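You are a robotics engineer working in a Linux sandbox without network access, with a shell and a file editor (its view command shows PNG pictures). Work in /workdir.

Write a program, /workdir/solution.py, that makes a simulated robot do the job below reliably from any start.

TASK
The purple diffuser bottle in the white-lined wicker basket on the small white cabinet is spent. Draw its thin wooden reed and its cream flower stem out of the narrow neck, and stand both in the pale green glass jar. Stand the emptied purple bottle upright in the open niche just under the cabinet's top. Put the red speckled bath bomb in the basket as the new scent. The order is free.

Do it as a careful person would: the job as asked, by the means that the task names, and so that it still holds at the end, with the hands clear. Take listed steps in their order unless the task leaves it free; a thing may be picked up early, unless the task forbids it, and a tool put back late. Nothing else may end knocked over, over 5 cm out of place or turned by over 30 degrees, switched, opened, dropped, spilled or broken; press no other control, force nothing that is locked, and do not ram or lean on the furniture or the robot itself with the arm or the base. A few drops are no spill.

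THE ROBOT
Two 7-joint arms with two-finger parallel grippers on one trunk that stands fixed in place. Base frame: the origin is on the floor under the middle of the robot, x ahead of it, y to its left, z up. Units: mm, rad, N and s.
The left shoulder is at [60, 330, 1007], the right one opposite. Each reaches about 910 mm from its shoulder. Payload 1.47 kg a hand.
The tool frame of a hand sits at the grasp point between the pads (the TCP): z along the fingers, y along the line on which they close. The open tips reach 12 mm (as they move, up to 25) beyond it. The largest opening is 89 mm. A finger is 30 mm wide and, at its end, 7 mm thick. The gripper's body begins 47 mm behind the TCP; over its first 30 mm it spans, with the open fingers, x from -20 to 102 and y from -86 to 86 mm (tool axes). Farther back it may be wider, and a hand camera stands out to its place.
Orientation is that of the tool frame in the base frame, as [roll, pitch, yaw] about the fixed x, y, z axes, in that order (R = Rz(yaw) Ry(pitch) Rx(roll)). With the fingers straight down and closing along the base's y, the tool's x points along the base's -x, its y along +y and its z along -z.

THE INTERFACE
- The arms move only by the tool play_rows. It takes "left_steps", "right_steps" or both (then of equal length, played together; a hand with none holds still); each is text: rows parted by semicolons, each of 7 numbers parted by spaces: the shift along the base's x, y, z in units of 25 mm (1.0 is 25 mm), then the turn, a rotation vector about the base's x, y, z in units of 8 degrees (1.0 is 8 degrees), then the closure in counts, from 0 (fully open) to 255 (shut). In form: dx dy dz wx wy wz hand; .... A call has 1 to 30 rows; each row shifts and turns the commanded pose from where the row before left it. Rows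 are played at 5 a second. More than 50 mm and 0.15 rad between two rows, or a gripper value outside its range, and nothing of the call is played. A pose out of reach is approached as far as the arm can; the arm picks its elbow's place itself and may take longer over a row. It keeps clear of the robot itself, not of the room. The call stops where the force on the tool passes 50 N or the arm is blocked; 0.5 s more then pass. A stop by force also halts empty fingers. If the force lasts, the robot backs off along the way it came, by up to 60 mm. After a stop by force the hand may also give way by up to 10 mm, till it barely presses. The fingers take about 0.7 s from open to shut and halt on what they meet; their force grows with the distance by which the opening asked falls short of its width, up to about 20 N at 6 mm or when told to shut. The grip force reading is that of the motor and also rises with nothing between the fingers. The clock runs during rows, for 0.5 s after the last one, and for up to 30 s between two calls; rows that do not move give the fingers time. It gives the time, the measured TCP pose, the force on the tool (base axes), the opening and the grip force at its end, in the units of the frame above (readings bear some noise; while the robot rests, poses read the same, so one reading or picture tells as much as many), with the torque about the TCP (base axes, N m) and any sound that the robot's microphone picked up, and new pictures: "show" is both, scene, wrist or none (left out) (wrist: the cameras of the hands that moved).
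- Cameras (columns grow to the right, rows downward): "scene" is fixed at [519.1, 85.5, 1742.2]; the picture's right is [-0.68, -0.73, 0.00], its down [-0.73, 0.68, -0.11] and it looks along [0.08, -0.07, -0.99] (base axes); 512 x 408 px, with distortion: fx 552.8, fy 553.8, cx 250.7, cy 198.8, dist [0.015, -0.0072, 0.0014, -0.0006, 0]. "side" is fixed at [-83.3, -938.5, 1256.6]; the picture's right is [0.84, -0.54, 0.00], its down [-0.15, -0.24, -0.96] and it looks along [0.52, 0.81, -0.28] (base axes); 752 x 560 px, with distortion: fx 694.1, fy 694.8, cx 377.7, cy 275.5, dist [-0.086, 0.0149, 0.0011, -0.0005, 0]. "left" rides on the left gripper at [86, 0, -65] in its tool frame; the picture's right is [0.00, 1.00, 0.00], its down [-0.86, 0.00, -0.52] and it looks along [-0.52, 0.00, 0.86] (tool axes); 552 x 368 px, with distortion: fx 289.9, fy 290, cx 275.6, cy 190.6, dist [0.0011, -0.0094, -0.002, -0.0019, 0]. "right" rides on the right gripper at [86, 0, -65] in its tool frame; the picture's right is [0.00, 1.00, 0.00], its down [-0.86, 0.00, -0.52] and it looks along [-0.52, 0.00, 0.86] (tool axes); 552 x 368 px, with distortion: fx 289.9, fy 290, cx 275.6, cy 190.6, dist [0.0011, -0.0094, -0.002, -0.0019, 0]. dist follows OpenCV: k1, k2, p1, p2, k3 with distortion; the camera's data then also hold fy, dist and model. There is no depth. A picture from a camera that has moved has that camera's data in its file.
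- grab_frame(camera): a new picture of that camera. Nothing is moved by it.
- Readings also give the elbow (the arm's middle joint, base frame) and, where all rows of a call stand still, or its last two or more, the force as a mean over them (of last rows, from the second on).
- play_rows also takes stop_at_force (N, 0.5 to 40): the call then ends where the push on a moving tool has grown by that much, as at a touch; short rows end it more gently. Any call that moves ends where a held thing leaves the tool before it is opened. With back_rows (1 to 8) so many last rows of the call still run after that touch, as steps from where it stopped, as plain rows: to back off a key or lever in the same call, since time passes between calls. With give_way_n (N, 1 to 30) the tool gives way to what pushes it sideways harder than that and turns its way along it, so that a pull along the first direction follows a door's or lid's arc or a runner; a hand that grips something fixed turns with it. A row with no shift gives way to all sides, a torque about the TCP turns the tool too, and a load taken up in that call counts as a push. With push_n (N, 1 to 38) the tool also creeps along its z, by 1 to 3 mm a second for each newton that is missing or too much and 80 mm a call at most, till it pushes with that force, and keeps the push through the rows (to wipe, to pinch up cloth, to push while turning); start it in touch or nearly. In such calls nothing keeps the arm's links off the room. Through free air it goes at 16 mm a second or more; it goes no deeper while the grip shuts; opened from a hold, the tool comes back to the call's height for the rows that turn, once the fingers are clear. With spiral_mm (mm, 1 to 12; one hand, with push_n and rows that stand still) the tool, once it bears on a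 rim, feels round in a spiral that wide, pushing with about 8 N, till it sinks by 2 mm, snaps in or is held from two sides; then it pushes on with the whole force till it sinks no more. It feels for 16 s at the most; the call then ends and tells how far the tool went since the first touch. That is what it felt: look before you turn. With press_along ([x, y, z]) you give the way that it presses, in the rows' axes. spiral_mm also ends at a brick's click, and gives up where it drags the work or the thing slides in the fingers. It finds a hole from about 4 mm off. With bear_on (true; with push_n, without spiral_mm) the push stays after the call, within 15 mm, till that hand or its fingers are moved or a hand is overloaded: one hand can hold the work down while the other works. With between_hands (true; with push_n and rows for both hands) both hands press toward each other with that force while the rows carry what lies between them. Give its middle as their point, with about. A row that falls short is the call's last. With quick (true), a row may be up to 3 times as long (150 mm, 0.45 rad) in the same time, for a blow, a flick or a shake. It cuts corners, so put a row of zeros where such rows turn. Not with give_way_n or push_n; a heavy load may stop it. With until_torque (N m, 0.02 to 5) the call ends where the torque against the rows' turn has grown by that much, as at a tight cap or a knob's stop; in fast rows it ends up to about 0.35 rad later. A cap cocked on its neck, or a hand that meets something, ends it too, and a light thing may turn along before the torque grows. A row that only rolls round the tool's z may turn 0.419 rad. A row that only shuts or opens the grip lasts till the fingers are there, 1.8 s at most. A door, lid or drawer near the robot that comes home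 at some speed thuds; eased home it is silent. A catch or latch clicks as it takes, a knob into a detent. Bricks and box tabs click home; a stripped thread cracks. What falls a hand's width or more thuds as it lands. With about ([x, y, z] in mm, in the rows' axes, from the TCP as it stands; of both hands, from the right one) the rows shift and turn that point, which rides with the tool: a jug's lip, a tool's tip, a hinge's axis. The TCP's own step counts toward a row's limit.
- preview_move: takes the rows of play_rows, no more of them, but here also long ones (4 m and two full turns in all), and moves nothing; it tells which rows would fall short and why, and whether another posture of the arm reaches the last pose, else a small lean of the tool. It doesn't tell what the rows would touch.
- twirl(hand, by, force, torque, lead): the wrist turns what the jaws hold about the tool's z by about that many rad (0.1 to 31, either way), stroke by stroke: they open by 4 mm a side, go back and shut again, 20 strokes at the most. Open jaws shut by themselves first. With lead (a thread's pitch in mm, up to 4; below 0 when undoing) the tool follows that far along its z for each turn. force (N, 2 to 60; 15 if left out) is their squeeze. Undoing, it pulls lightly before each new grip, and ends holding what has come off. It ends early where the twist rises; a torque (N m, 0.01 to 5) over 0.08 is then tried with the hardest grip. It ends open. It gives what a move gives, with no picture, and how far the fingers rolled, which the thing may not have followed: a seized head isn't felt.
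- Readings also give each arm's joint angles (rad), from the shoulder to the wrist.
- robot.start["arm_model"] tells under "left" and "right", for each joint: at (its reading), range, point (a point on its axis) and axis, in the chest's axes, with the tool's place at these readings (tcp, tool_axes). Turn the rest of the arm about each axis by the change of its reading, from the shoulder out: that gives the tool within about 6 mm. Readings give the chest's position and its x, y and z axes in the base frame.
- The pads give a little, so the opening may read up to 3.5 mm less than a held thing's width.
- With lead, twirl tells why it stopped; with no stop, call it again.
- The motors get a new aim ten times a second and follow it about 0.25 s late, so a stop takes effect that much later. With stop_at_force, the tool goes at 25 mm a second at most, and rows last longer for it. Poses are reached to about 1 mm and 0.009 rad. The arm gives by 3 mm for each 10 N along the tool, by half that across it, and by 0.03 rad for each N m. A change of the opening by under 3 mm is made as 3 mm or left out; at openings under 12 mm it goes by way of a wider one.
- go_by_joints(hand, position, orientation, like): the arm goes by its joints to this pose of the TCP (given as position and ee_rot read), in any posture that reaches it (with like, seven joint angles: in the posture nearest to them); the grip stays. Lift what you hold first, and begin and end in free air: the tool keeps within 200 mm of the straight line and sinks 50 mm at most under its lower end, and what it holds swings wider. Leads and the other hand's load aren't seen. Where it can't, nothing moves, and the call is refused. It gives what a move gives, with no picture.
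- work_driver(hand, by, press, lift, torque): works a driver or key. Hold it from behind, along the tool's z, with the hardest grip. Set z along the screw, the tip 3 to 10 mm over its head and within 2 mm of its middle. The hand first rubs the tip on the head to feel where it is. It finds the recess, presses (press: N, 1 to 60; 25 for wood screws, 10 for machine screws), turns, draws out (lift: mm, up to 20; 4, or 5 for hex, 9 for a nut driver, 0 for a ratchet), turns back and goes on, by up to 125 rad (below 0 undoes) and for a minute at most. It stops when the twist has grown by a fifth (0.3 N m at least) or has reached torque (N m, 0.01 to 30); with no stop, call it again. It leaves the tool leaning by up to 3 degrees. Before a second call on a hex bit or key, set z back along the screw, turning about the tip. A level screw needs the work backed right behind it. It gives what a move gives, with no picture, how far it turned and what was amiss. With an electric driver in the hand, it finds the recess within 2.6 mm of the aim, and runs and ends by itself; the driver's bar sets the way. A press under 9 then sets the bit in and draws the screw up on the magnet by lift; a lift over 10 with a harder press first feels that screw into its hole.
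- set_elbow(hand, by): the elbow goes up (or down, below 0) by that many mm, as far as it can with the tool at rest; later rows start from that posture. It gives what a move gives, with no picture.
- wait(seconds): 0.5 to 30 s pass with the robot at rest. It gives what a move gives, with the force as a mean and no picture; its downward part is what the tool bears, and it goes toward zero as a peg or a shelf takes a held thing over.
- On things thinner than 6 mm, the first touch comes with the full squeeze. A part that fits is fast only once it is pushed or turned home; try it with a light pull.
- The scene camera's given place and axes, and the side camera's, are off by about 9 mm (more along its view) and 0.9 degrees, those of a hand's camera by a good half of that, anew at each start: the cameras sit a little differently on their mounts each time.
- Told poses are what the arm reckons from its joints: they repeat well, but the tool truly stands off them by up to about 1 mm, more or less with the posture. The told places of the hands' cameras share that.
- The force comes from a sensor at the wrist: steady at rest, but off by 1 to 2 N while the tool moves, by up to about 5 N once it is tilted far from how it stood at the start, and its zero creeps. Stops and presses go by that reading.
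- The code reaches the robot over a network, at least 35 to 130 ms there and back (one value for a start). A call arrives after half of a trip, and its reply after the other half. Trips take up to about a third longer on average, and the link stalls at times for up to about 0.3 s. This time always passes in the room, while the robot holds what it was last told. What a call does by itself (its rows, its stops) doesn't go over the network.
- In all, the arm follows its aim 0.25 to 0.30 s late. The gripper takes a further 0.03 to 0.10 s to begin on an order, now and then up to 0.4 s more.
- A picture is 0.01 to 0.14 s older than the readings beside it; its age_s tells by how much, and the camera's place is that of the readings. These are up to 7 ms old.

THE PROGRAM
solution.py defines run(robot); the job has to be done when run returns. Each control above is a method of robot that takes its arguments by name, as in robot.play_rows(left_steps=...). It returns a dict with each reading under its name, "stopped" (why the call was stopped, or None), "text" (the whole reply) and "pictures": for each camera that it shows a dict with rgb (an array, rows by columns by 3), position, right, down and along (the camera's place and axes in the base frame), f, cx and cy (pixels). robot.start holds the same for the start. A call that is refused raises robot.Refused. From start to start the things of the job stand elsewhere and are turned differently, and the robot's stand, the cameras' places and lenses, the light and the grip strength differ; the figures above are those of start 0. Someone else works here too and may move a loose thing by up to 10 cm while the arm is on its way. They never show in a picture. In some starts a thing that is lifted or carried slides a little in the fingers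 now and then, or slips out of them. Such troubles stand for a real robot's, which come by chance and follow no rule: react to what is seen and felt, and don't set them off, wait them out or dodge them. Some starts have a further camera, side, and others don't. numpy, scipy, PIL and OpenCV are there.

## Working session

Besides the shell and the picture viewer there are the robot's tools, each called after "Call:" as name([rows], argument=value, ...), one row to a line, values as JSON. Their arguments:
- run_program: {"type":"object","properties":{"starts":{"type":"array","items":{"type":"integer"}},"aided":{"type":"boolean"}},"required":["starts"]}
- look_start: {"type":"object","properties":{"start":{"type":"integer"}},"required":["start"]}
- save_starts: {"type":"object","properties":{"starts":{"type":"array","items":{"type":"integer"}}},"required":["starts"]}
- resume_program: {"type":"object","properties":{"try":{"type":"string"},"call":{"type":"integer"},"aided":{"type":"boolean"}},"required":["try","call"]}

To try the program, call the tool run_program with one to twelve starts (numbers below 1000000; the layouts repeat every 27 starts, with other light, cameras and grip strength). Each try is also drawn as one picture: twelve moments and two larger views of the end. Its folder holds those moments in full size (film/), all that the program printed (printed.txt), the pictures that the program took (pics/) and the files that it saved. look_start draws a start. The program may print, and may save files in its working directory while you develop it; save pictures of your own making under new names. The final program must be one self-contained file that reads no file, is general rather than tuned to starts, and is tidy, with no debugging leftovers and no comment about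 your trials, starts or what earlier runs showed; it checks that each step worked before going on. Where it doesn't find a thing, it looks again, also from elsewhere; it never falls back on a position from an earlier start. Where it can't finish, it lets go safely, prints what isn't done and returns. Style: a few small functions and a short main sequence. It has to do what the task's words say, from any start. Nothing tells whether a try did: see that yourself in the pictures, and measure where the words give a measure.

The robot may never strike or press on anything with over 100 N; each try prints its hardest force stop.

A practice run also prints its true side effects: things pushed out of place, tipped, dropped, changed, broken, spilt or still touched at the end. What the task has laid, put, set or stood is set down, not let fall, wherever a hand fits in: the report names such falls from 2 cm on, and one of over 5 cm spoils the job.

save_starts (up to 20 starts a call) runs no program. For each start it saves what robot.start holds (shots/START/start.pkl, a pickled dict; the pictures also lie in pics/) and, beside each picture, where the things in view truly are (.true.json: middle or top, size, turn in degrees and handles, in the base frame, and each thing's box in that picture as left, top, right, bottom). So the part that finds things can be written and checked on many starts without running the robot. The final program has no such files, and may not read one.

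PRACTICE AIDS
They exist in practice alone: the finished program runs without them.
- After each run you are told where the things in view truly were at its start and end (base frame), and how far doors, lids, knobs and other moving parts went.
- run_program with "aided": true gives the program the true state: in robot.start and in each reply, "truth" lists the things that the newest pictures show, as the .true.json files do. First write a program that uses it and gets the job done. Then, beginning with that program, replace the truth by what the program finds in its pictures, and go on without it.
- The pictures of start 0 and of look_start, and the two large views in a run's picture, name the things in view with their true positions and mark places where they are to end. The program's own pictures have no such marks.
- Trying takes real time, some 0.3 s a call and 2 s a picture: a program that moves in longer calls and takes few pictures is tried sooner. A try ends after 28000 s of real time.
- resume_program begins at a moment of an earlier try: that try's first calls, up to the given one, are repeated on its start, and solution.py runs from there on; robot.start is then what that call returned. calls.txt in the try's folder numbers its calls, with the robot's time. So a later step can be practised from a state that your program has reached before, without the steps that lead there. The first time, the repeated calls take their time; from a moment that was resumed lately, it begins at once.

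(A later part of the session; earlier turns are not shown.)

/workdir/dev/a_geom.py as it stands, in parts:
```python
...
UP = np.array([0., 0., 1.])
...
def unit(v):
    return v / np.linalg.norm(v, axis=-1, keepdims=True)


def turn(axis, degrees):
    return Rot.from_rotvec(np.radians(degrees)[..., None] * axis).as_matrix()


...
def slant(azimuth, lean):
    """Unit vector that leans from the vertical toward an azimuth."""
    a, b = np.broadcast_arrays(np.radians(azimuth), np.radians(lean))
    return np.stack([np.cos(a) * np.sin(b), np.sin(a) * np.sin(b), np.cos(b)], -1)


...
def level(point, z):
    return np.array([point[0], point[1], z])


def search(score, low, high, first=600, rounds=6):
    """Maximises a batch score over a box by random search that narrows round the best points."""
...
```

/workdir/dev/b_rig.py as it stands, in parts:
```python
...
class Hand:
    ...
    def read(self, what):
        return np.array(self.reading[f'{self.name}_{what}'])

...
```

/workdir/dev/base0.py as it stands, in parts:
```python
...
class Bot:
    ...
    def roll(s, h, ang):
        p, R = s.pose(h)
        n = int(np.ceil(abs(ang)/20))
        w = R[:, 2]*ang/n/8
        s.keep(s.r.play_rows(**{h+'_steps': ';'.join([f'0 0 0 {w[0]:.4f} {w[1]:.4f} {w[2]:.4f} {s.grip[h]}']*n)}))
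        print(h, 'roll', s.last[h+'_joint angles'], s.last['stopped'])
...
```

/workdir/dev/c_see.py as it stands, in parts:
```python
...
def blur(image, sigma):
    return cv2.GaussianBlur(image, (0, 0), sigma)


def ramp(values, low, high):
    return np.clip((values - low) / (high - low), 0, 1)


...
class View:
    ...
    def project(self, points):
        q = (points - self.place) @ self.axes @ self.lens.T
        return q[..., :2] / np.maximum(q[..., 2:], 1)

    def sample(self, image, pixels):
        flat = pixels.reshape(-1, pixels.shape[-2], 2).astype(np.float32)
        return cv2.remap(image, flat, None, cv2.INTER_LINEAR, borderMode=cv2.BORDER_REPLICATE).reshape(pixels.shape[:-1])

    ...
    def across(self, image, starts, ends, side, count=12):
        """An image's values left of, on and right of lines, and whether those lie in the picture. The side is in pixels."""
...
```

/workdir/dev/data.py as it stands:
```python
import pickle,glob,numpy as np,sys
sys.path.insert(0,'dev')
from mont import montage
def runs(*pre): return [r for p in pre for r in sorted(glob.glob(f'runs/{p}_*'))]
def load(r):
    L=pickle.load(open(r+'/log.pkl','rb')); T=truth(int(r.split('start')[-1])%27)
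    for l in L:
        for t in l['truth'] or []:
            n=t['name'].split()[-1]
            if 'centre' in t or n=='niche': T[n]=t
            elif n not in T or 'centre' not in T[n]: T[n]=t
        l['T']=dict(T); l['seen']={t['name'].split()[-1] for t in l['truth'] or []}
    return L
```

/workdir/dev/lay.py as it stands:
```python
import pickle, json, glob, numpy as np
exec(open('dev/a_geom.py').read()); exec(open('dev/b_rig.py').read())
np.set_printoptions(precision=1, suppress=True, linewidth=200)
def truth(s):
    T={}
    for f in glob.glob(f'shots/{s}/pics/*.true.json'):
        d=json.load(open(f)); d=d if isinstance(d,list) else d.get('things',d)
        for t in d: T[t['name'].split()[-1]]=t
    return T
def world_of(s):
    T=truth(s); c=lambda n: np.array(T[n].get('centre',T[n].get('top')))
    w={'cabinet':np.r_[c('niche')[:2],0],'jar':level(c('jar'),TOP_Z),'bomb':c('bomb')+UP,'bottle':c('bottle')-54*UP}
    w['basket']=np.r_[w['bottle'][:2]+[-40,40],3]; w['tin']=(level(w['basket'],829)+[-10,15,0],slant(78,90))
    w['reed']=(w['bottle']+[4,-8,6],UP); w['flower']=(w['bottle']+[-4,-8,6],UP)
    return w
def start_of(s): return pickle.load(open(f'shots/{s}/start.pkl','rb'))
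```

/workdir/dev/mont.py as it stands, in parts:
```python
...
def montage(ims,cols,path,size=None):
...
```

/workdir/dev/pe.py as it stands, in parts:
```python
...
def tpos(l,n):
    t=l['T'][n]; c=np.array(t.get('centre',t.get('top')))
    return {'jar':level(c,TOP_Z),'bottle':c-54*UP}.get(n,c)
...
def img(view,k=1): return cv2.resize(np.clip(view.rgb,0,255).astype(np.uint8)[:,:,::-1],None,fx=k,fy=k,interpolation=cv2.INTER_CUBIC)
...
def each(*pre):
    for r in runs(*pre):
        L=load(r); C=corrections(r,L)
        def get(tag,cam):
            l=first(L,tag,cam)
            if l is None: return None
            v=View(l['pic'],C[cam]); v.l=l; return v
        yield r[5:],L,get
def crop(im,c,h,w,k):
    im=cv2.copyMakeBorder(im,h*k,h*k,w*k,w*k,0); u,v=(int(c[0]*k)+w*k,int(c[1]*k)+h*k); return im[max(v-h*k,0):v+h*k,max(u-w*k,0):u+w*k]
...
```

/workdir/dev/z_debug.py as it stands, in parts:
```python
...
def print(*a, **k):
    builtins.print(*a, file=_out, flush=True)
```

```bash
cd /workdir; cat >> dev/c_see.py <<'EOF'


def placed(points, x):
    """Points of a frame, for each of many frames (x, y, yaw)."""
    return points @ turn(UP, x[:, 2]).swapaxes(1, 2) + (x * [1, 1, 0])[:, None]


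def edge_fit(view, image, edges, x, scale, sides=(1.5, 3, 6)):
    """For each of many frames, how well an image is higher on the left of the frame's edges than on their right."""
    starts, ends, fits = placed(edges[:, 0], x), placed(edges[:, 1], x), []
    for side in sides:
        left, _, right, seen = view.across(image, starts, ends, side)
        fits.append((np.tanh((left - right) / scale) * seen).mean(1))
    return np.mean(fits, 0)


def find_cabinet(views, bottle):
    edges = np.array([[[102, -180, 782], [102, -20, 782]], [[-100, -194, 779], [100, -194, 779]], [[-105, 170, 782], [-105, -170, 782]],
                      [[-105, 187, 760], [-105, 187, 570]], [[-103, -150, 560], [-103, 120, 560]], [[-97, 120, 560], [-97, -150, 560]]])
    edges[4:] = edges[4:, ::-1][:, ::-1]
    return search(lambda x: np.mean([edge_fit(view, view.light, edges, x, .15) for view in views], 0),
                  [bottle[0] - 130, bottle[1] - 190, -15], [bottle[0] + 70, bottle[1] + 120, 15], 4000, 8)


def find_basket(views, near, within):
    def walls(half_x, half_y, z):
        corners = np.array([[half_x, -half_y, z], [half_x, half_y, z], [-half_x, half_y, z], [-half_x, -half_y, z]])
        following = np.roll(corners, -1, 0)
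        return np.stack([.88 * corners + .12 * following, .12 * corners + .88 * following], 1)

    def score(x):
        total = 0
        for view in views:
            eye = (view.place - level(near, 0)) @ turn(UP, near[2])
            facing = np.array([eye[0] > 110, eye[1] > 125, eye[0] < -110, eye[1] < -125])
            rim = np.where(facing[:, None, None], walls(80, 95, 869)[:, ::-1], walls(87, 102, 869))
            total = total + edge_fit(view, view.light, rim, x, .1)
            if facing.any():
                wicker = np.vstack([walls(83, 98, 829)[facing, ::-1], walls(77, 91, 784)[facing]])
                total = total + edge_fit(view, view.yellow, wicker, x, .12) * facing.sum() / 3
        return total / len(views)
    return search(score, near - within, near + within, 3000 if max(within) > 30 else 400, 8)
EOF
cat > /tmp/t.py <<'EOF'
exec(open('dev/pe.py').read())
import time
np.set_printoptions(precision=1)
prof=[]
for r,L,get in each('008','007'):
    for tag in ('flower survey','bomb survey','flower pre'):
        V=[get(tag,'left'),get(tag,'right')]
        if None in V: continue
        T=V[1].l['T']; N=level(T['niche']['top'],0); B=level(T['basket'].get('centre',T['basket'].get('top')),3); t=time.time()
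        x,s=find_cabinet(V,B+[40,-40,0]); print(r,tag,'cab',x-N,round(s,2),end=' ')
        x,s=find_basket(V,B+[40,-40,-3],np.array([65,80,25])); print('basket',x-B,round(s,2),end=' ')
        for v in V: x,s=find_basket([v],B+[4,-4,-3],np.array([12,12,6])); print(x-B,round(s,2),end=' ')
        print(round(time.time()-t,1))
        v=V[1]; c=np.array(T['tin']['centre'])+14*slant(-102,90)
        ring=lambda rr: c+rr*(np.outer(np.cos(np.arange(60)*np.pi/30),slant(-12,90))+np.outer(np.sin(np.arange(60)*np.pi/30),UP))
        prof.append([v.sample(v.cyan,v.project(ring(rr))[None]).mean() for rr in range(0,52,2)])
np.set_printoptions(precision=2);print(np.mean(prof,0));print(np.std(prof,0))
EOF
python3 /tmp/t.py
```

```text
008_start1 flower survey cab [-0.7 -0.8 -0.3] 0.66 basket [-1.3  0.7  0.7] 0.94 [ 1.3  4.8 -1.2] 0.78 [-4.2  0.5  0.8] 1.35 0.5
008_start1 bomb survey cab [-0.8 -1.7 -0.7] 0.56 basket [-1.9  0.6  0.5] 0.97 [ 1.3 -0.3 -0.3] 0.67 [-4.4  0.9  0.5] 1.49 0.5
008_start1 flower pre cab [-2.   0.5  0.2] 0.51 basket [ 0.9  3.  -0.7] 0.65 [-1.7  3.8 -2.4] 0.25 [-4.8  0.5  1.1] 1.2 0.4
008_start15 flower survey cab [-4.  -8.4 -0.3] 0.5 basket [-1.1  0.4  0.5] 0.84 [ 1.5 -6.6  0.3] 0.78 [-4.2  4.8 -0.2] 1.24 0.4
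008_start15 bomb survey cab [-0.4 -1.1 -0.1] 0.46 basket [-1.5  0.4  0.8] 0.92 [ 1.2 -6.5  0.1] 0.86 [-4.   4.6  0. ] 1.4 0.4
008_start15 flower pre cab [-4.2 -1.7  0.5] 0.42 basket [-1.3  5.7 -1.5] 0.57 [  0.5 -10.5  -4.9] 0.27 [-4.5  2.7  0.6] 1.12 0.4
008_start2 flower survey cab [-0.4 -1.2 -0.9] 0.65 basket [-0.2  4.1 -0. ] 0.96 [ 1.9  3.3 -1.6] 0.76 [-2.4  3.7 -0.1] 1.29 0.5
008_start2 bomb survey cab [-0.9  0.8 -0.6] 0.55 basket [-0.5  3.   0.3] 0.99 [ 1.1  0.2 -1.3] 0.7 [-2.3  3.1 -0.4] 1.37 0.6
008_start2 flower pre cab [-2.1  0.9 -0.3] 0.51 basket [-1.5  3.1 -0.3] 0.67 [ 4.   4.1 -0.8] 0.24 [-2.1  2.6 -0.4] 1.17 0.4
008_start23 flower survey cab [ 0.7  0.8 -0. ] 0.73 basket [-0.5  4.1  0.3] 0.96 [ 0.7  4.8 -0.8] 0.75 [-1.2  4.3  0.6] 1.21 0.5
008_start23 bomb survey cab [ 0.7  3.7 -0. ] 0.65 basket [-0.3 -1.1  9. ] 1.14 [0.1 0.8 3. ] 0.58 [-1.1  1.   3. ] 1.08 0.3
008_start23 flower pre cab [-0.3  3.4 -0. ] 0.55 basket [-0.4  3.2 -0.2] 0.68 [-0.2  3.6 -1.3] 0.25 [-1.4  2.7  1.1] 1.17 0.2
008_start4 flower survey cab [ 1.  -1.5 -0.1] 0.77 basket [-0.4  2.5  0.5] 1.01 [ 0.8 -7.   1.3] 0.88 [-0.6  2.8  0.8] 1.28 0.3
008_start4 bomb survey cab [ 0.3 -1.8 -0.1] 0.65 basket [-0.9  0.7  0.1] 1.0 [ 0.7 -8.7 -0.5] 0.77 [-1.4  2.1  0.5] 1.38 0.4
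008_start4 flower pre cab [ 1.  -1.2  0.3] 0.54 basket [-0.2  1.9  0.3] 0.66 [-0.8 -7.3 -1.6] 0.32 [-0.4  2.5  0.9] 1.11 0.3
008_start5 flower survey cab [-1.4 -9.2 -0.2] 0.49 basket [-0.3  0.7  0.1] 0.81 [ 4.6 -5.8  0.5] 0.83 [-3.5  2.9  0.8] 1.28 0.4
008_start5 bomb survey cab [-0.1 -5.9  0.1] 0.43 basket [1.  0.9 1.1] 0.97 [ 4.1 -5.9  0.7] 0.86 [-0.8  3.   0.1] 1.41 0.5
008_start5 flower pre cab [-2.7 -3.7  0. ] 0.45 basket [ 2.   4.8 -1.9] 0.61 [4.4 5.2 0. ] 0.25 [-3.6  3.7 -0.1] 1.12 0.5
007_start15 flower survey cab [-3.5 -8.1 -0.4] 0.5 basket [-0.5  0.4  0.6] 0.82 [ 2.  -6.8  0.2] 0.78 [-3.8  5.2 -0.2] 1.24 0.4
007_start15 flower pre cab [-4.1 -1.9  0.6] 0.42 basket [-1.5  5.6 -1.4] 0.59 [  0.7 -11.1  -4.9] 0.28 [-3.7  3.3  0.3] 1.14 0.5
007_start23 flower survey cab [ 0.6 -0.3 -0.1] 0.74 basket [-0.4  3.2  0. ] 0.97 [ 0.2  4.7 -0.8] 0.76 [-1.4  2.7  0.7] 1.23 0.5
007_start23 bomb survey cab [ 0.6  0.4 -0.2] 0.61 basket [-0.4  4.3 -0.1] 0.89 [ 1.3  1.2 -2. ] 0.69 [-1.7  3.9  0.3] 1.17 0.4
007_start23 flower pre cab [-0.3  1.5  0. ] 0.55 basket [-0.7  3.2  0.3] 0.67 [-0.5  4.5 -1.8] 0.25 [-1.9  3.1  1.2] 1.16 0.3
[-0.06 -0.06 -0.06 -0.06 -0.04 -0.01  0.02  0.04  0.05  0.04  0.02 -0.01 -0.02 -0.01  0.01  0.03  0.05  0.06  0.07  0.07  0.06  0.05  0.03  0.02  0.   -0.01]
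[0.03 0.03 0.02 0.02 0.02 0.02 0.01 0.03 0.03 0.02 0.01 0.02 0.02 0.01 0.   0.01 0.01 0.01 0.02 0.02 0.02 0.01 0.01 0.01 0.01 0.01]
```

```bash
cd /workdir; cat >> dev/c_see.py <<'EOF'


def find_tin(views, basket):
    """The middle and the axis of the tin that stands on edge in the basket, from the rings of dots on its lid."""
    circle = slant(90, np.arange(0, 360, 15))
    weights = {3: -1, 16: .7, 24: -.7, 35: .8, 39: .8, 48: -.6}

    def score(x):
        return sum(weight * view.sample(view.cyan, view.project(placed(radius * circle + [-14, 0, 829], x))).mean(1)
                   * ((slant(x[:, 2], 90) @ unit(level(basket, 829) - view.place)) > .25)
                   for radius, weight in weights.items() for view in views)
    x, fit = search(score, [basket[0] - 55, basket[1] - 70, -30], [basket[0] + 55, basket[1] + 70, 130], 8000, 8)
    return (level(x, 829), slant(x[2], 90)), fit
EOF
cat > /tmp/t.py <<'EOF'
exec(open('dev/pe.py').read())
import time
ims=[]
for r,L,get in each('008'):
    for tag in ('flower survey','bomb survey'):
        V=[get(tag,'left'),get(tag,'right')]
        if None in V: continue
        T=V[1].l['T']; B=level(T['basket'].get('centre',T['basket'].get('top')),3); t=time.time()
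        (c,a),s=find_tin(V,B); print(r,tag,c-T['tin']['centre'],round(np.degrees(np.arctan2(a[1],a[0]))-90-T['tin']['yaw']),round(s,2),round(time.time()-t,1))
    row=[]
    for tag,cam in (('flower survey','left'),('flower survey','right'),('reed survey','left'),('reed survey','right')):
        v=get(tag,cam)
        if v is None: row.append(np.zeros((390,210,3),np.uint8)); continue
        row.append(crop(img(v,3),v.project(tpos(v.l,'bottle')+165*UP),65,35,3))
    ims.append(np.hstack(row))
montage(ims,2,'v/m.jpg')
EOF
python3 /tmp/t.py
```

```text
008_start1 flower survey [-3.9  0.6  0. ] 1 0.33 0.2
008_start1 bomb survey [-3.5  1.4  0. ] 1 0.34 0.2
008_start15 flower survey [-3.2  5.2  0. ] 1 0.34 0.2
008_start15 bomb survey [-3.2  5.1  0. ] 0 0.35 0.1
008_start2 flower survey [-1.5  3.8  0. ] 0 0.28 0.2
008_start2 bomb survey [-2.   3.4  0. ] 1 0.28 0.2
008_start23 flower survey [-32.2  53.3   0. ] -21 0.2 0.2
008_start23 bomb survey [-0.4  2.7  0. ] 0 0.25 0.2
008_start4 flower survey [0.3 3.1 0. ] 1 0.34 0.2
008_start4 bomb survey [-0.5  2.3  0. ] 0 0.34 0.2
008_start5 flower survey [-2.8  2.9  0. ] 1 0.34 0.2
008_start5 bomb survey [-0.2  3.2  0. ] 1 0.34 0.2
```

View /workdir/v/m.jpg

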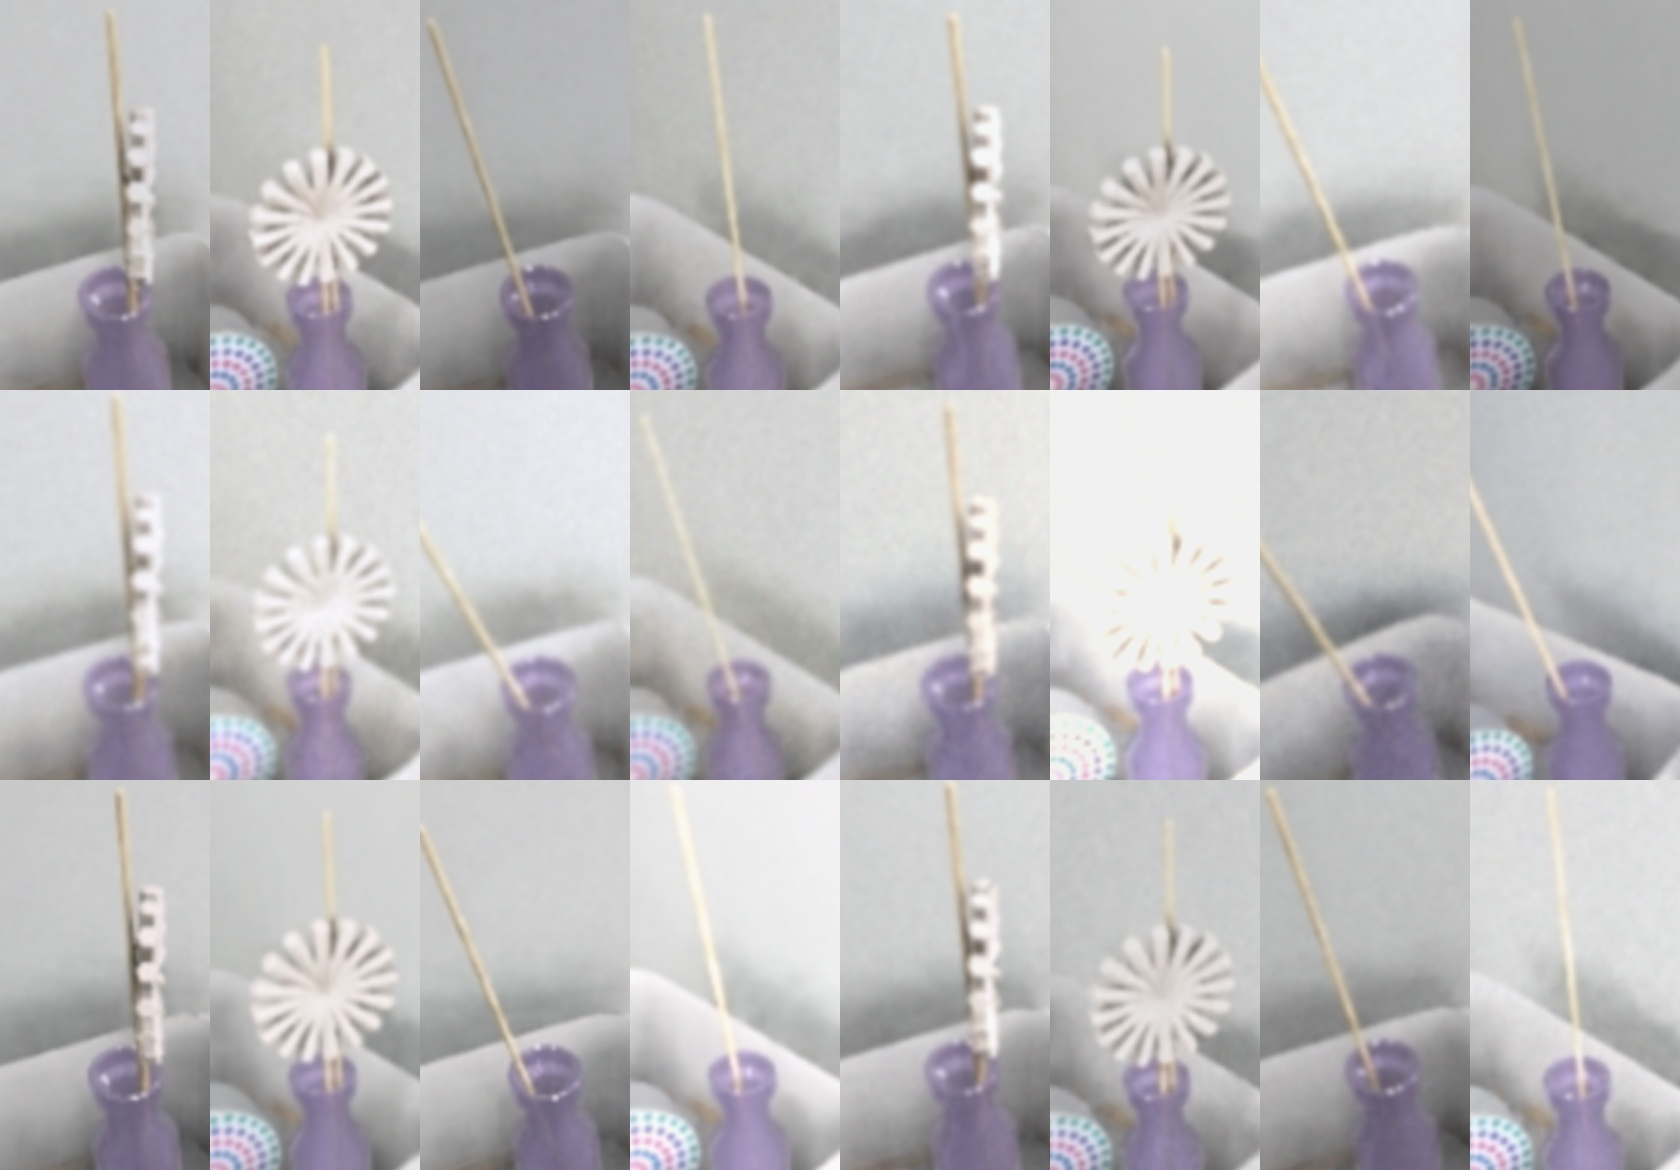

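```bash
cd /workdir; cat > /tmp/t.py <<'EOF'
exec(open('dev/pe.py').read())
for r in runs('008','007'):
    L=load(r); st=pickle.load(open(r+'/moves.pkl','rb'))['start']
    for cam in ('left','right','scene'):
        P=[st['pictures'][cam]]+[l['pic'] for l in L if l['cam']==cam]
        print(r[5:],cam[0],' '.join(f"{p['rgb'].mean():.0f}"+('*' if (p['rgb'].min(2)>245).mean()>.1 else '') for p in P))
L=load('runs/008_start23'); print([l['tag'] for l in L if l['cam']=='right']); print({k:v for k,v in L[0]['pic'].items() if k!='rgb'})
EOF
python3 /tmp/t.py
```

```text
008_start1 l 135 159 140 163 145 155 158 117 141 142 167 164 168 157 153 150 157 168 169 157 132 130 144 134
008_start1 r 156* 155 163 164 155 144 145 141 154 158 149 169 157 169 140 144 154 145 140 175 153 152 125 146 117 122 129 157 161 180 171 140 141 143 163
008_start1 s 149 150 146 156 156 154 151 142 142 151 139 149 145 140 146 151
008_start15 l 162 179 169 178 175 161 188 170 173 175 161 180 164 169 187 164 198* 160 180 126 172 158 157 160 164
008_start15 r 134 147 138 131 140 120 118 128 122 118 123 144 152 134 117 122 119 133 110 137 134 127 110 134 96 133 152 130 142 115 129 132 122 119 129
008_start15 s 167 182 173 176 183 174 180 182 170 190* 190* 181 187* 187* 181 184*
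008_start2 l 158 179 162 182 171 176* 186 191 191 177 171 191 183 181 191 159 148 192 173 171 182 179
008_start2 r 128 164 165 178 148 141 138 144 136 137 156 157 161 169 142 146 136 139 142 161 134 133 117 141 116 118 122 153 152 152 132 154 137 141 154
008_start2 s 136 144 143 142 144 143 142 144 144 143 139
008_start23 l 146 186 163 185 186* 180 176 172 164 190 178 163 190 184 192 171 156 163 199 198 165 146 166 178 180 177 166 170 168
008_start23 r 165* 197* 182* 185* 191* 161 174* 165 165* 194* 192* 188* 185* 173 177 190* 203* 180 163 186* 189* 185* 187* 178 176 190* 180* 171 161 144 129* 178* 157 141 157 183* 211* 200* 204* 166 168 187* 187* 168* 178
008_start23 s 165 166 167 164 165 165 166 167 166 166 167 166 166 166 166 164 164 165 165 165
008_start4 l 161 159 147 164 149 165 163 153 184 178 165 158 158 176 167 145 146 153 156 138 148 157
008_start4 r 136 159 159 165 163 158 142 164 152 157 180 166 168 159 163 162 159 141 178* 172 157 140 119 159 137 132 139 158 178 160 179 148 151 140 177
008_start4 s 138 140 143 141 142 145 142 140 144 142 143
008_start5 l 161 172 177 188 166 163 157 177 197* 169 140 168 176 182 186 161 162* 167 176 154 149 161
008_start5 r 137 152 141 150 158 145 133 115 138 132 168 152 144 148 135 128 134 140 129 157 136 132 92 148 132 115 128 162 153 123 142 161 132 133 168
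008_start5 s 161 161 160 161 161 161 162 161 161 162 162
007_start15 l 162 160 161 183 179* 160 185 175 186 172 165 168 166 179 182 172 175
007_start15 r 134 125 137 146 131 110 116 115 116 112 131 149 135 122 133 129 124 127 115 140 134 120 107 141
007_start15 s 167 182 173 176 182 174 180 182 176
007_start23 l 146 186 164 185 186* 160 166 192 199 179 190* 187 186 181 210 148 149 174
007_start23 r 165* 197* 182* 185* 191* 161 174* 165 183* 171* 200* 193* 195* 198* 169 176* 166 166* 173* 199* 170* 160 136* 175 165 145 155 200*
007_start23 s 165 166 167 164 166 170 165 166 166 166
['flower survey', 'flower pre', 'flower shut', 'flower lifted', 'flower bg', 'flower hover', 'flower over', 'trouble', 'flower survey', 'flower pre', 'flower shut', 'flower lifted', 'flower bg', 'flower hover', 'flower over', 'flower leaned', 'flower clear', 'reed survey', 'reed pre', 'reed shut', 'reed lifted', 'reed bg', 'reed hover', 'reed over', 'reed leaned', 'reed clear', 'bottle survey', 'bottle station', 'bottle take', 'both', 'bottle passed', 'niche front', 'bottle down', 'bottle stands', 'bomb survey', 'bomb pre', 'bomb shut', 'bomb lifted', 'bomb high', 'bomb over', 'trouble', 'bomb survey', 'bomb pre', 'trouble']
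{'position': array([ 561.8,  165.9, 1190.9]), 'right': array([-0.3, -0.9, -0. ]), 'down': array([-0.8,  0.3, -0.6]), 'along': array([ 0.5, -0.2, -0.8]), 'f': 289.9, 'cx': 275.6, 'cy': 190.6, 'fy': 290.0, 'dist': array([ 0., -0., -0., -0.,  0.]), 'model': 'radial', 'age_s': 0.026}
```

```bash
cd /workdir; cat > /tmp/t.py <<'EOF'
exec(open('dev/pe.py').read())
ims=[]
for r,L,get in each('008'):
    if r.endswith(('t1',)): continue
    for tag,cam in (('flower hover','right'),('reed hover','right')):
        v=get(tag,cam)
        ims.append(crop(img(v,2),v.project(tpos(v.l,'jar')+170*UP),120,80,2))
montage(ims,5,'v/m.jpg')
EOF
python3 /tmp/t.py
```

```text
(no output)
```

View /workdir/v/m.jpg

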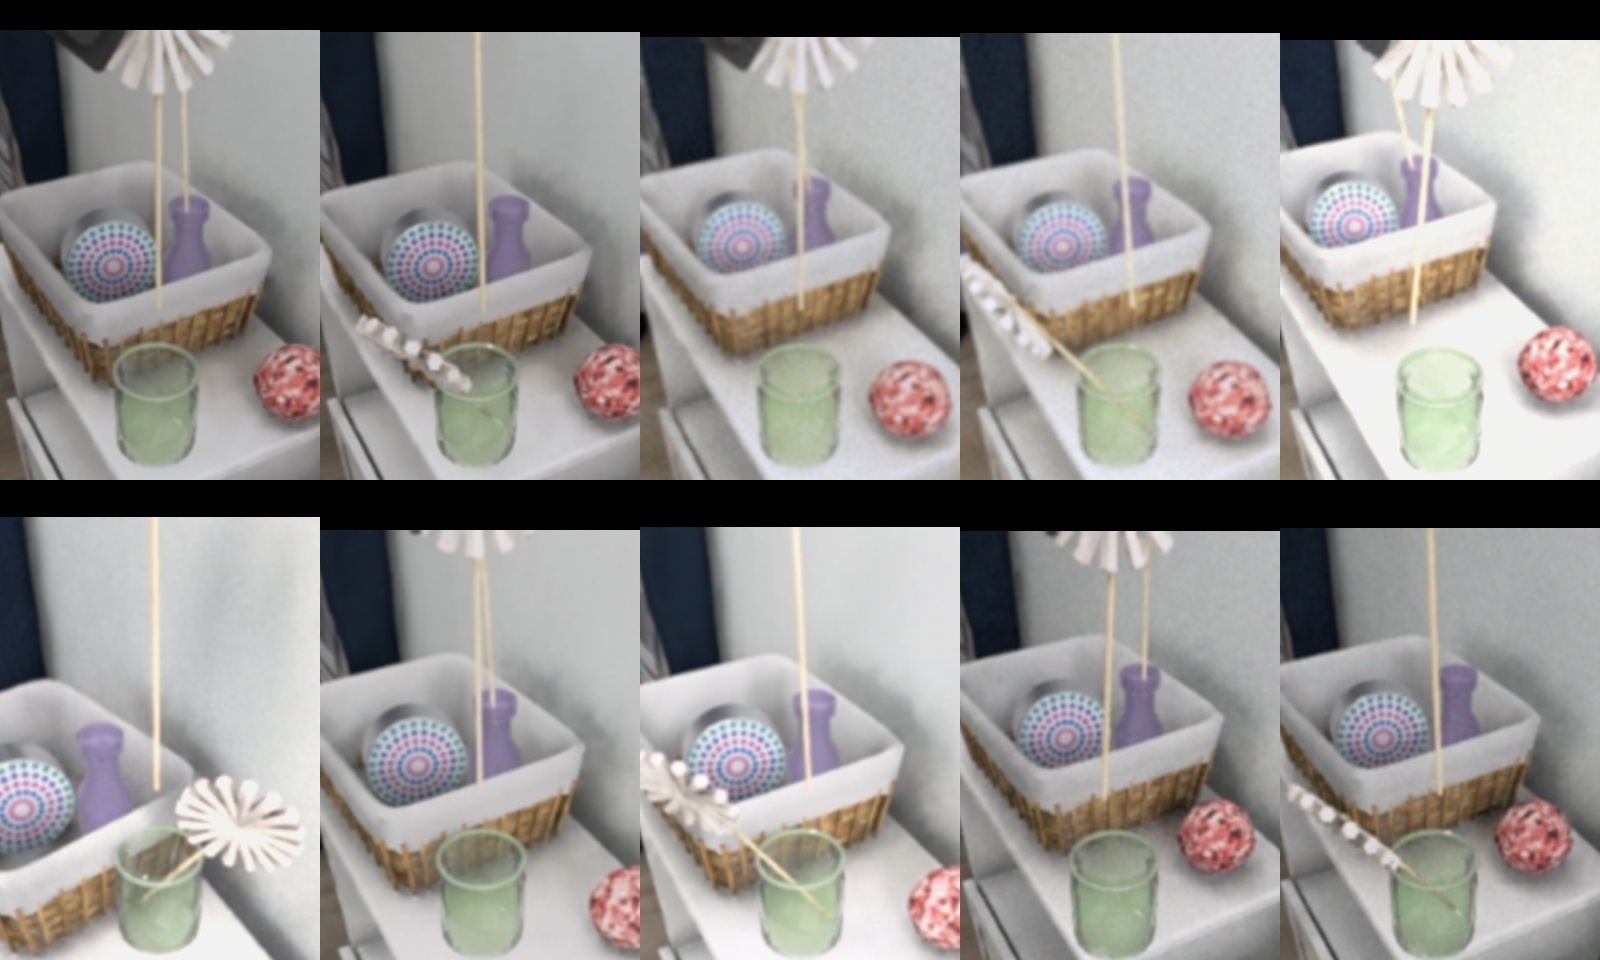

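```bash
cd /workdir; cat > /tmp/t.py <<'EOF'
exec(open('dev/pe.py').read())
def hat(image,size): return cv2.morphologyEx(image,cv2.MORPH_TOPHAT,cv2.getStructuringElement(cv2.MORPH_ELLIPSE,(size,size)))
ims=[]
for r,L,get in each('008'):
    if not r.endswith(('t23','t2')): continue
    for tag,cam in (('flower survey','left'),('flower survey','right'),('bottle survey','left'),('bottle survey','right')):
        v=get(tag,cam); rgb=v.rgb; grey=rgb.mean(2); rr,g,b=np.moveaxis(rgb/(grey[...,None]+25),2,0)
        pale=ramp(-blur(np.ptp(rgb,axis=2)/(grey+25),1.5),-.2,-.12)*ramp(grey/np.percentile(grey,80),.35,.5)
        gaps=ramp(hat(-v.light,7),.03,.1)*pale
        pet=ramp(cv2.morphologyEx(gaps,cv2.MORPH_CLOSE,cv2.getStructuringElement(cv2.MORPH_ELLIPSE,(11,11))),.3,.8)
        warm=blur(rr-g,1)
        straw=ramp(hat(blur(v.yellow,.8),9),.025,.08)
        c=v.project(tpos(v.l,'bottle' if 'flower' in tag else 'jar')+120*UP)
        g8=lambda m: (np.clip(m,0,1)*255).astype(np.uint8)[...,None].repeat(3,2)
        ims.append(np.hstack([crop(m,c,110,80,1) for m in (img(v,1),g8(pet),g8(.5+warm*10),g8(straw))]))
montage(ims,2,'v/m.jpg',(800,275))
EOF
python3 /tmp/t.py
```

```text
(no output)
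```

View /workdir/v/m.jpg

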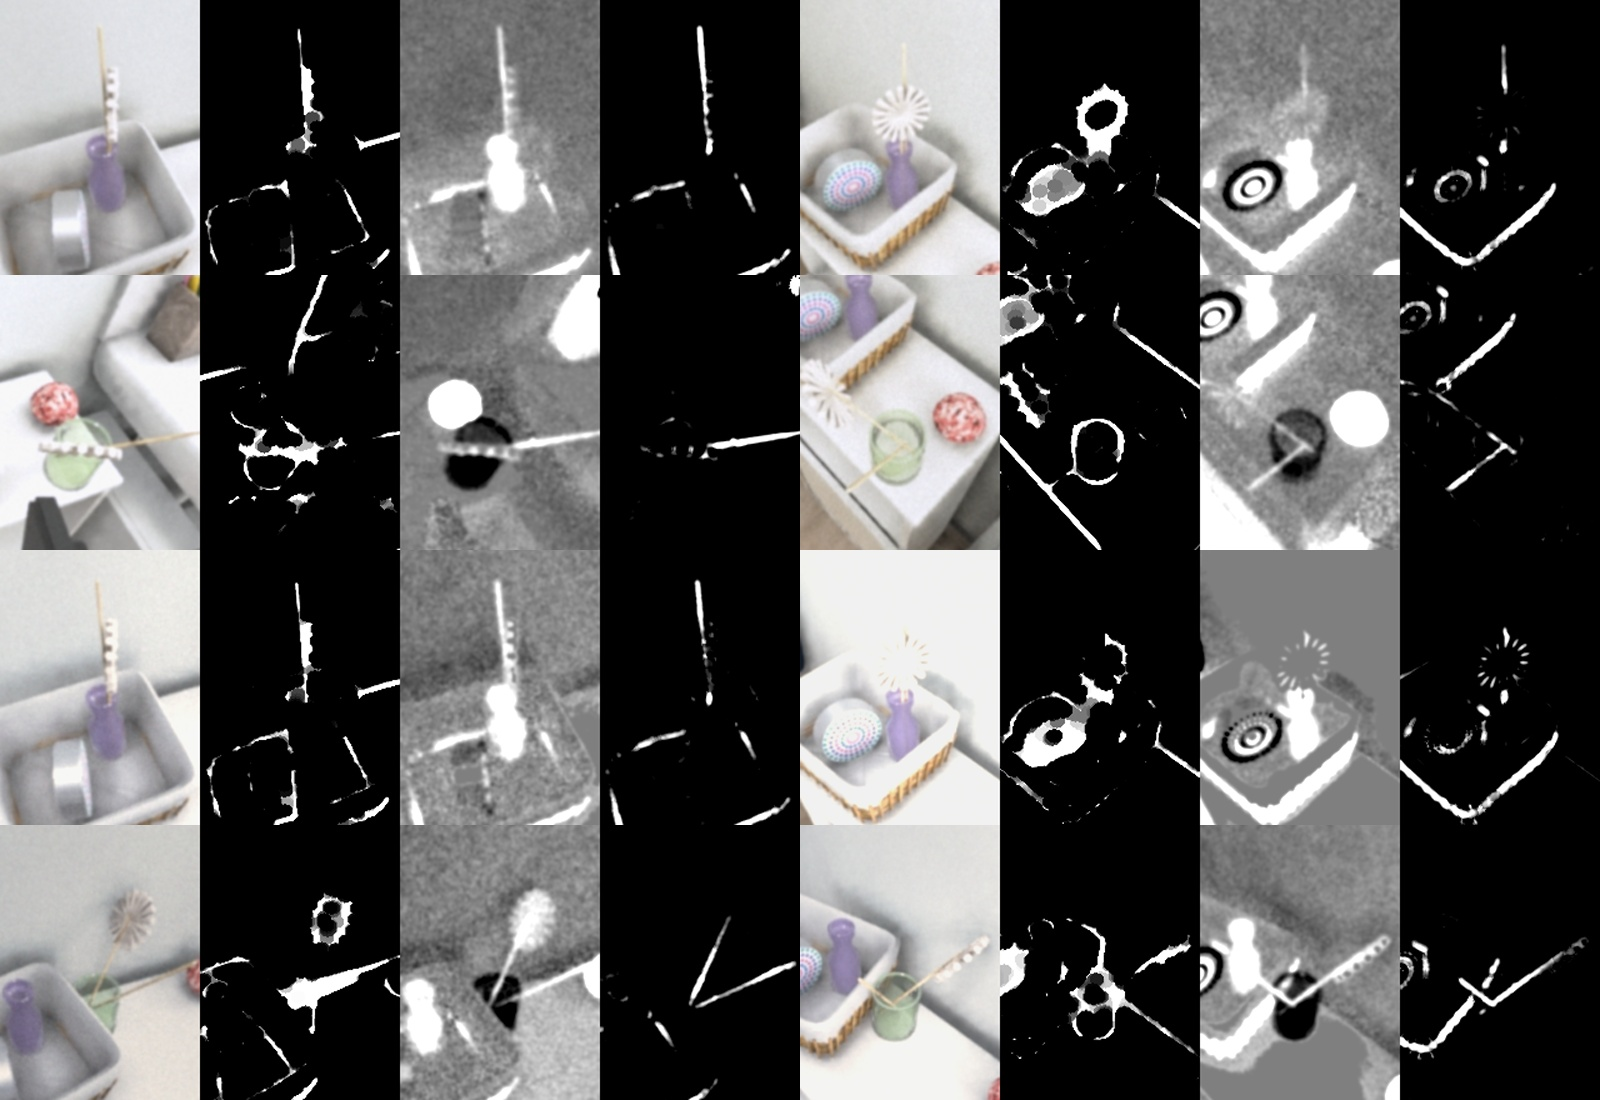

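```bash
cd /workdir; cat > /tmp/t.py <<'EOF'
exec(open('dev/pe.py').read())
np.set_printoptions(precision=3)
for r,L,get in each('008'):
    v=get('flower survey','right'); T=v.l['T']['flower']; c=level(T['centre'],951)
    th=np.arange(96)*360/96
    def ring(x,rr): return (c+x@np.array([slant(-20,90),UP]))[:,None]+rr*slant(-20,th)
    for N in (14,15,16,17,18):
        def score(x):
            return np.mean([abs(v.sample(v.light,v.project(ring(x,rr)))@np.exp(1j*N*np.radians(th)))/96 for rr in (24,28)],0)
        x,s=search(score,[-8,-8],[8,8],400,5)
        if N==16 or s>.015: 
            z=[v.sample(v.light,v.project(ring(x[None],rr)))[0]@np.exp(1j*N*np.radians(th))/96 for rr in range(10,42,4)]
            print(r,N,x,round(s,3),np.abs(z),np.degrees(np.angle(z[4])).round())
    print(T, v.l['T']['reed']['centre'],v.l['T']['bottle']['centre'])
EOF
python3 /tmp/t.py
```

```text
008_start1 14 [ 3.541 -6.761] 0.043 [0.001 0.001 0.011 0.039 0.046 0.028 0.01  0.005] 138.0
008_start1 15 [ 1.031 -2.536] 0.05 [0.    0.009 0.029 0.05  0.049 0.039 0.017 0.004] -46.0
008_start1 16 [-1.436 -4.364] 0.074 [0.001 0.007 0.028 0.064 0.076 0.069 0.045 0.009] 3.0
008_start1 17 [-3.34  -2.331] 0.047 [0.    0.003 0.016 0.039 0.049 0.04  0.025 0.01 ] 141.0
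008_start1 18 [-1.773  0.346] 0.038 [0.    0.001 0.01  0.025 0.039 0.038 0.028 0.018] -5.0
{'name': 'diffuser flower', 'centre': [721.0, 151.0, 889.0], 'size': [68.0, 9.0, 192.0], 'yaw': -20.0, 'tilt': 2, 'foot_top_z': [793.0, 985.0]} [729.0, 154.0, 908.0] [725.0, 162.0, 841.0]
008_start15 14 [ 2.654 -4.729] 0.043 [0.001 0.003 0.012 0.04  0.048 0.024 0.006 0.005] 138.0
008_start15 15 [ 0.932 -2.272] 0.05 [0.001 0.005 0.022 0.046 0.053 0.038 0.015 0.007] -78.0
008_start15 16 [-2.217 -2.008] 0.074 [0.001 0.005 0.03  0.065 0.078 0.068 0.041 0.009] 15.0
008_start15 17 [-3.762  0.354] 0.046 [0.    0.003 0.016 0.039 0.048 0.039 0.024 0.01 ] 157.0
008_start15 18 [-3.635  2.322] 0.037 [0.    0.002 0.009 0.027 0.037 0.038 0.029 0.016] -25.0
{'name': 'diffuser flower', 'centre': [621.0, 64.0, 889.0], 'size': [68.0, 9.0, 192.0], 'yaw': -20.0, 'tilt': 2, 'foot_top_z': [793.0, 985.0]} [629.0, 67.0, 908.0] [625.0, 75.0, 841.0]
008_start2 14 [ 3.601 -5.837] 0.027 [0.    0.001 0.005 0.021 0.03  0.018 0.005 0.003] 127.0
008_start2 15 [ 2.109 -3.337] 0.031 [0.    0.001 0.01  0.025 0.032 0.027 0.013 0.004] -88.0
008_start2 16 [-0.816 -2.641] 0.042 [0.    0.001 0.012 0.033 0.044 0.043 0.029 0.008] 14.0
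008_start2 17 [-0.918  0.22 ] 0.025 [0.    0.001 0.006 0.019 0.026 0.023 0.019 0.008] -171.0
008_start2 18 [-0.741  2.169] 0.02 [0.    0.    0.003 0.011 0.021 0.022 0.018 0.012] 16.0
{'name': 'diffuser flower', 'centre': [821.0, 72.0, 889.0], 'size': [68.0, 9.0, 192.0], 'yaw': -20.0, 'tilt': 2, 'foot_top_z': [793.0, 985.0]} [829.0, 75.0, 908.0] [825.0, 83.0, 841.0]
008_start23 16 [ 0.367 -1.785] 0.015 [0.    0.    0.001 0.01  0.016 0.012 0.009 0.003] 9.0
{'name': 'diffuser flower', 'centre': [821.0, 109.0, 889.0], 'size': [68.0, 9.0, 192.0], 'yaw': -20.0, 'tilt': 2, 'foot_top_z': [793.0, 985.0]} [829.0, 112.0, 908.0] [825.0, 120.0, 841.0]
008_start4 14 [ 4.59  -5.066] 0.039 [0.001 0.001 0.004 0.03  0.043 0.023 0.007 0.004] 104.0
008_start4 15 [ 2.917 -2.824] 0.043 [0.001 0.001 0.012 0.034 0.044 0.037 0.014 0.006] -119.0
008_start4 16 [ 0.254 -1.206] 0.06 [0.001 0.006 0.026 0.055 0.062 0.054 0.037 0.006] 1.0
008_start4 17 [-1.975  0.227] 0.04 [0.    0.003 0.014 0.036 0.042 0.031 0.023 0.007] 124.0
008_start4 18 [-0.78   3.141] 0.031 [0.    0.001 0.008 0.021 0.032 0.03  0.023 0.014] -20.0
{'name': 'diffuser flower', 'centre': [721.0, 51.0, 889.0], 'size': [68.0, 9.0, 192.0], 'yaw': -20.0, 'tilt': 2, 'foot_top_z': [793.0, 985.0]} [729.0, 54.0, 908.0] [725.0, 62.0, 841.0]
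008_start5 14 [-3.314 -8.   ] 0.035 [0.002 0.005 0.015 0.034 0.037 0.024 0.009 0.007] -41.0
008_start5 15 [-4.465 -3.774] 0.04 [0.001 0.002 0.021 0.039 0.039 0.035 0.016 0.002] 101.0
008_start5 16 [-1.365 -3.456] 0.056 [0.    0.003 0.021 0.05  0.057 0.053 0.032 0.006] 10.0
008_start5 17 [-3.119 -1.115] 0.038 [0.    0.002 0.013 0.032 0.04  0.03  0.02  0.006] 151.0
008_start5 18 [ 1.598 -6.279] 0.029 [0.    0.001 0.006 0.017 0.031 0.028 0.015 0.004] -78.0
{'name': 'diffuser flower', 'centre': [771.0, 17.0, 889.0], 'size': [68.0, 9.0, 192.0], 'yaw': -20.0, 'tilt': 2, 'foot_top_z': [793.0, 985.0]} [779.0, 20.0, 908.0] [775.0, 28.0, 841.0]
```

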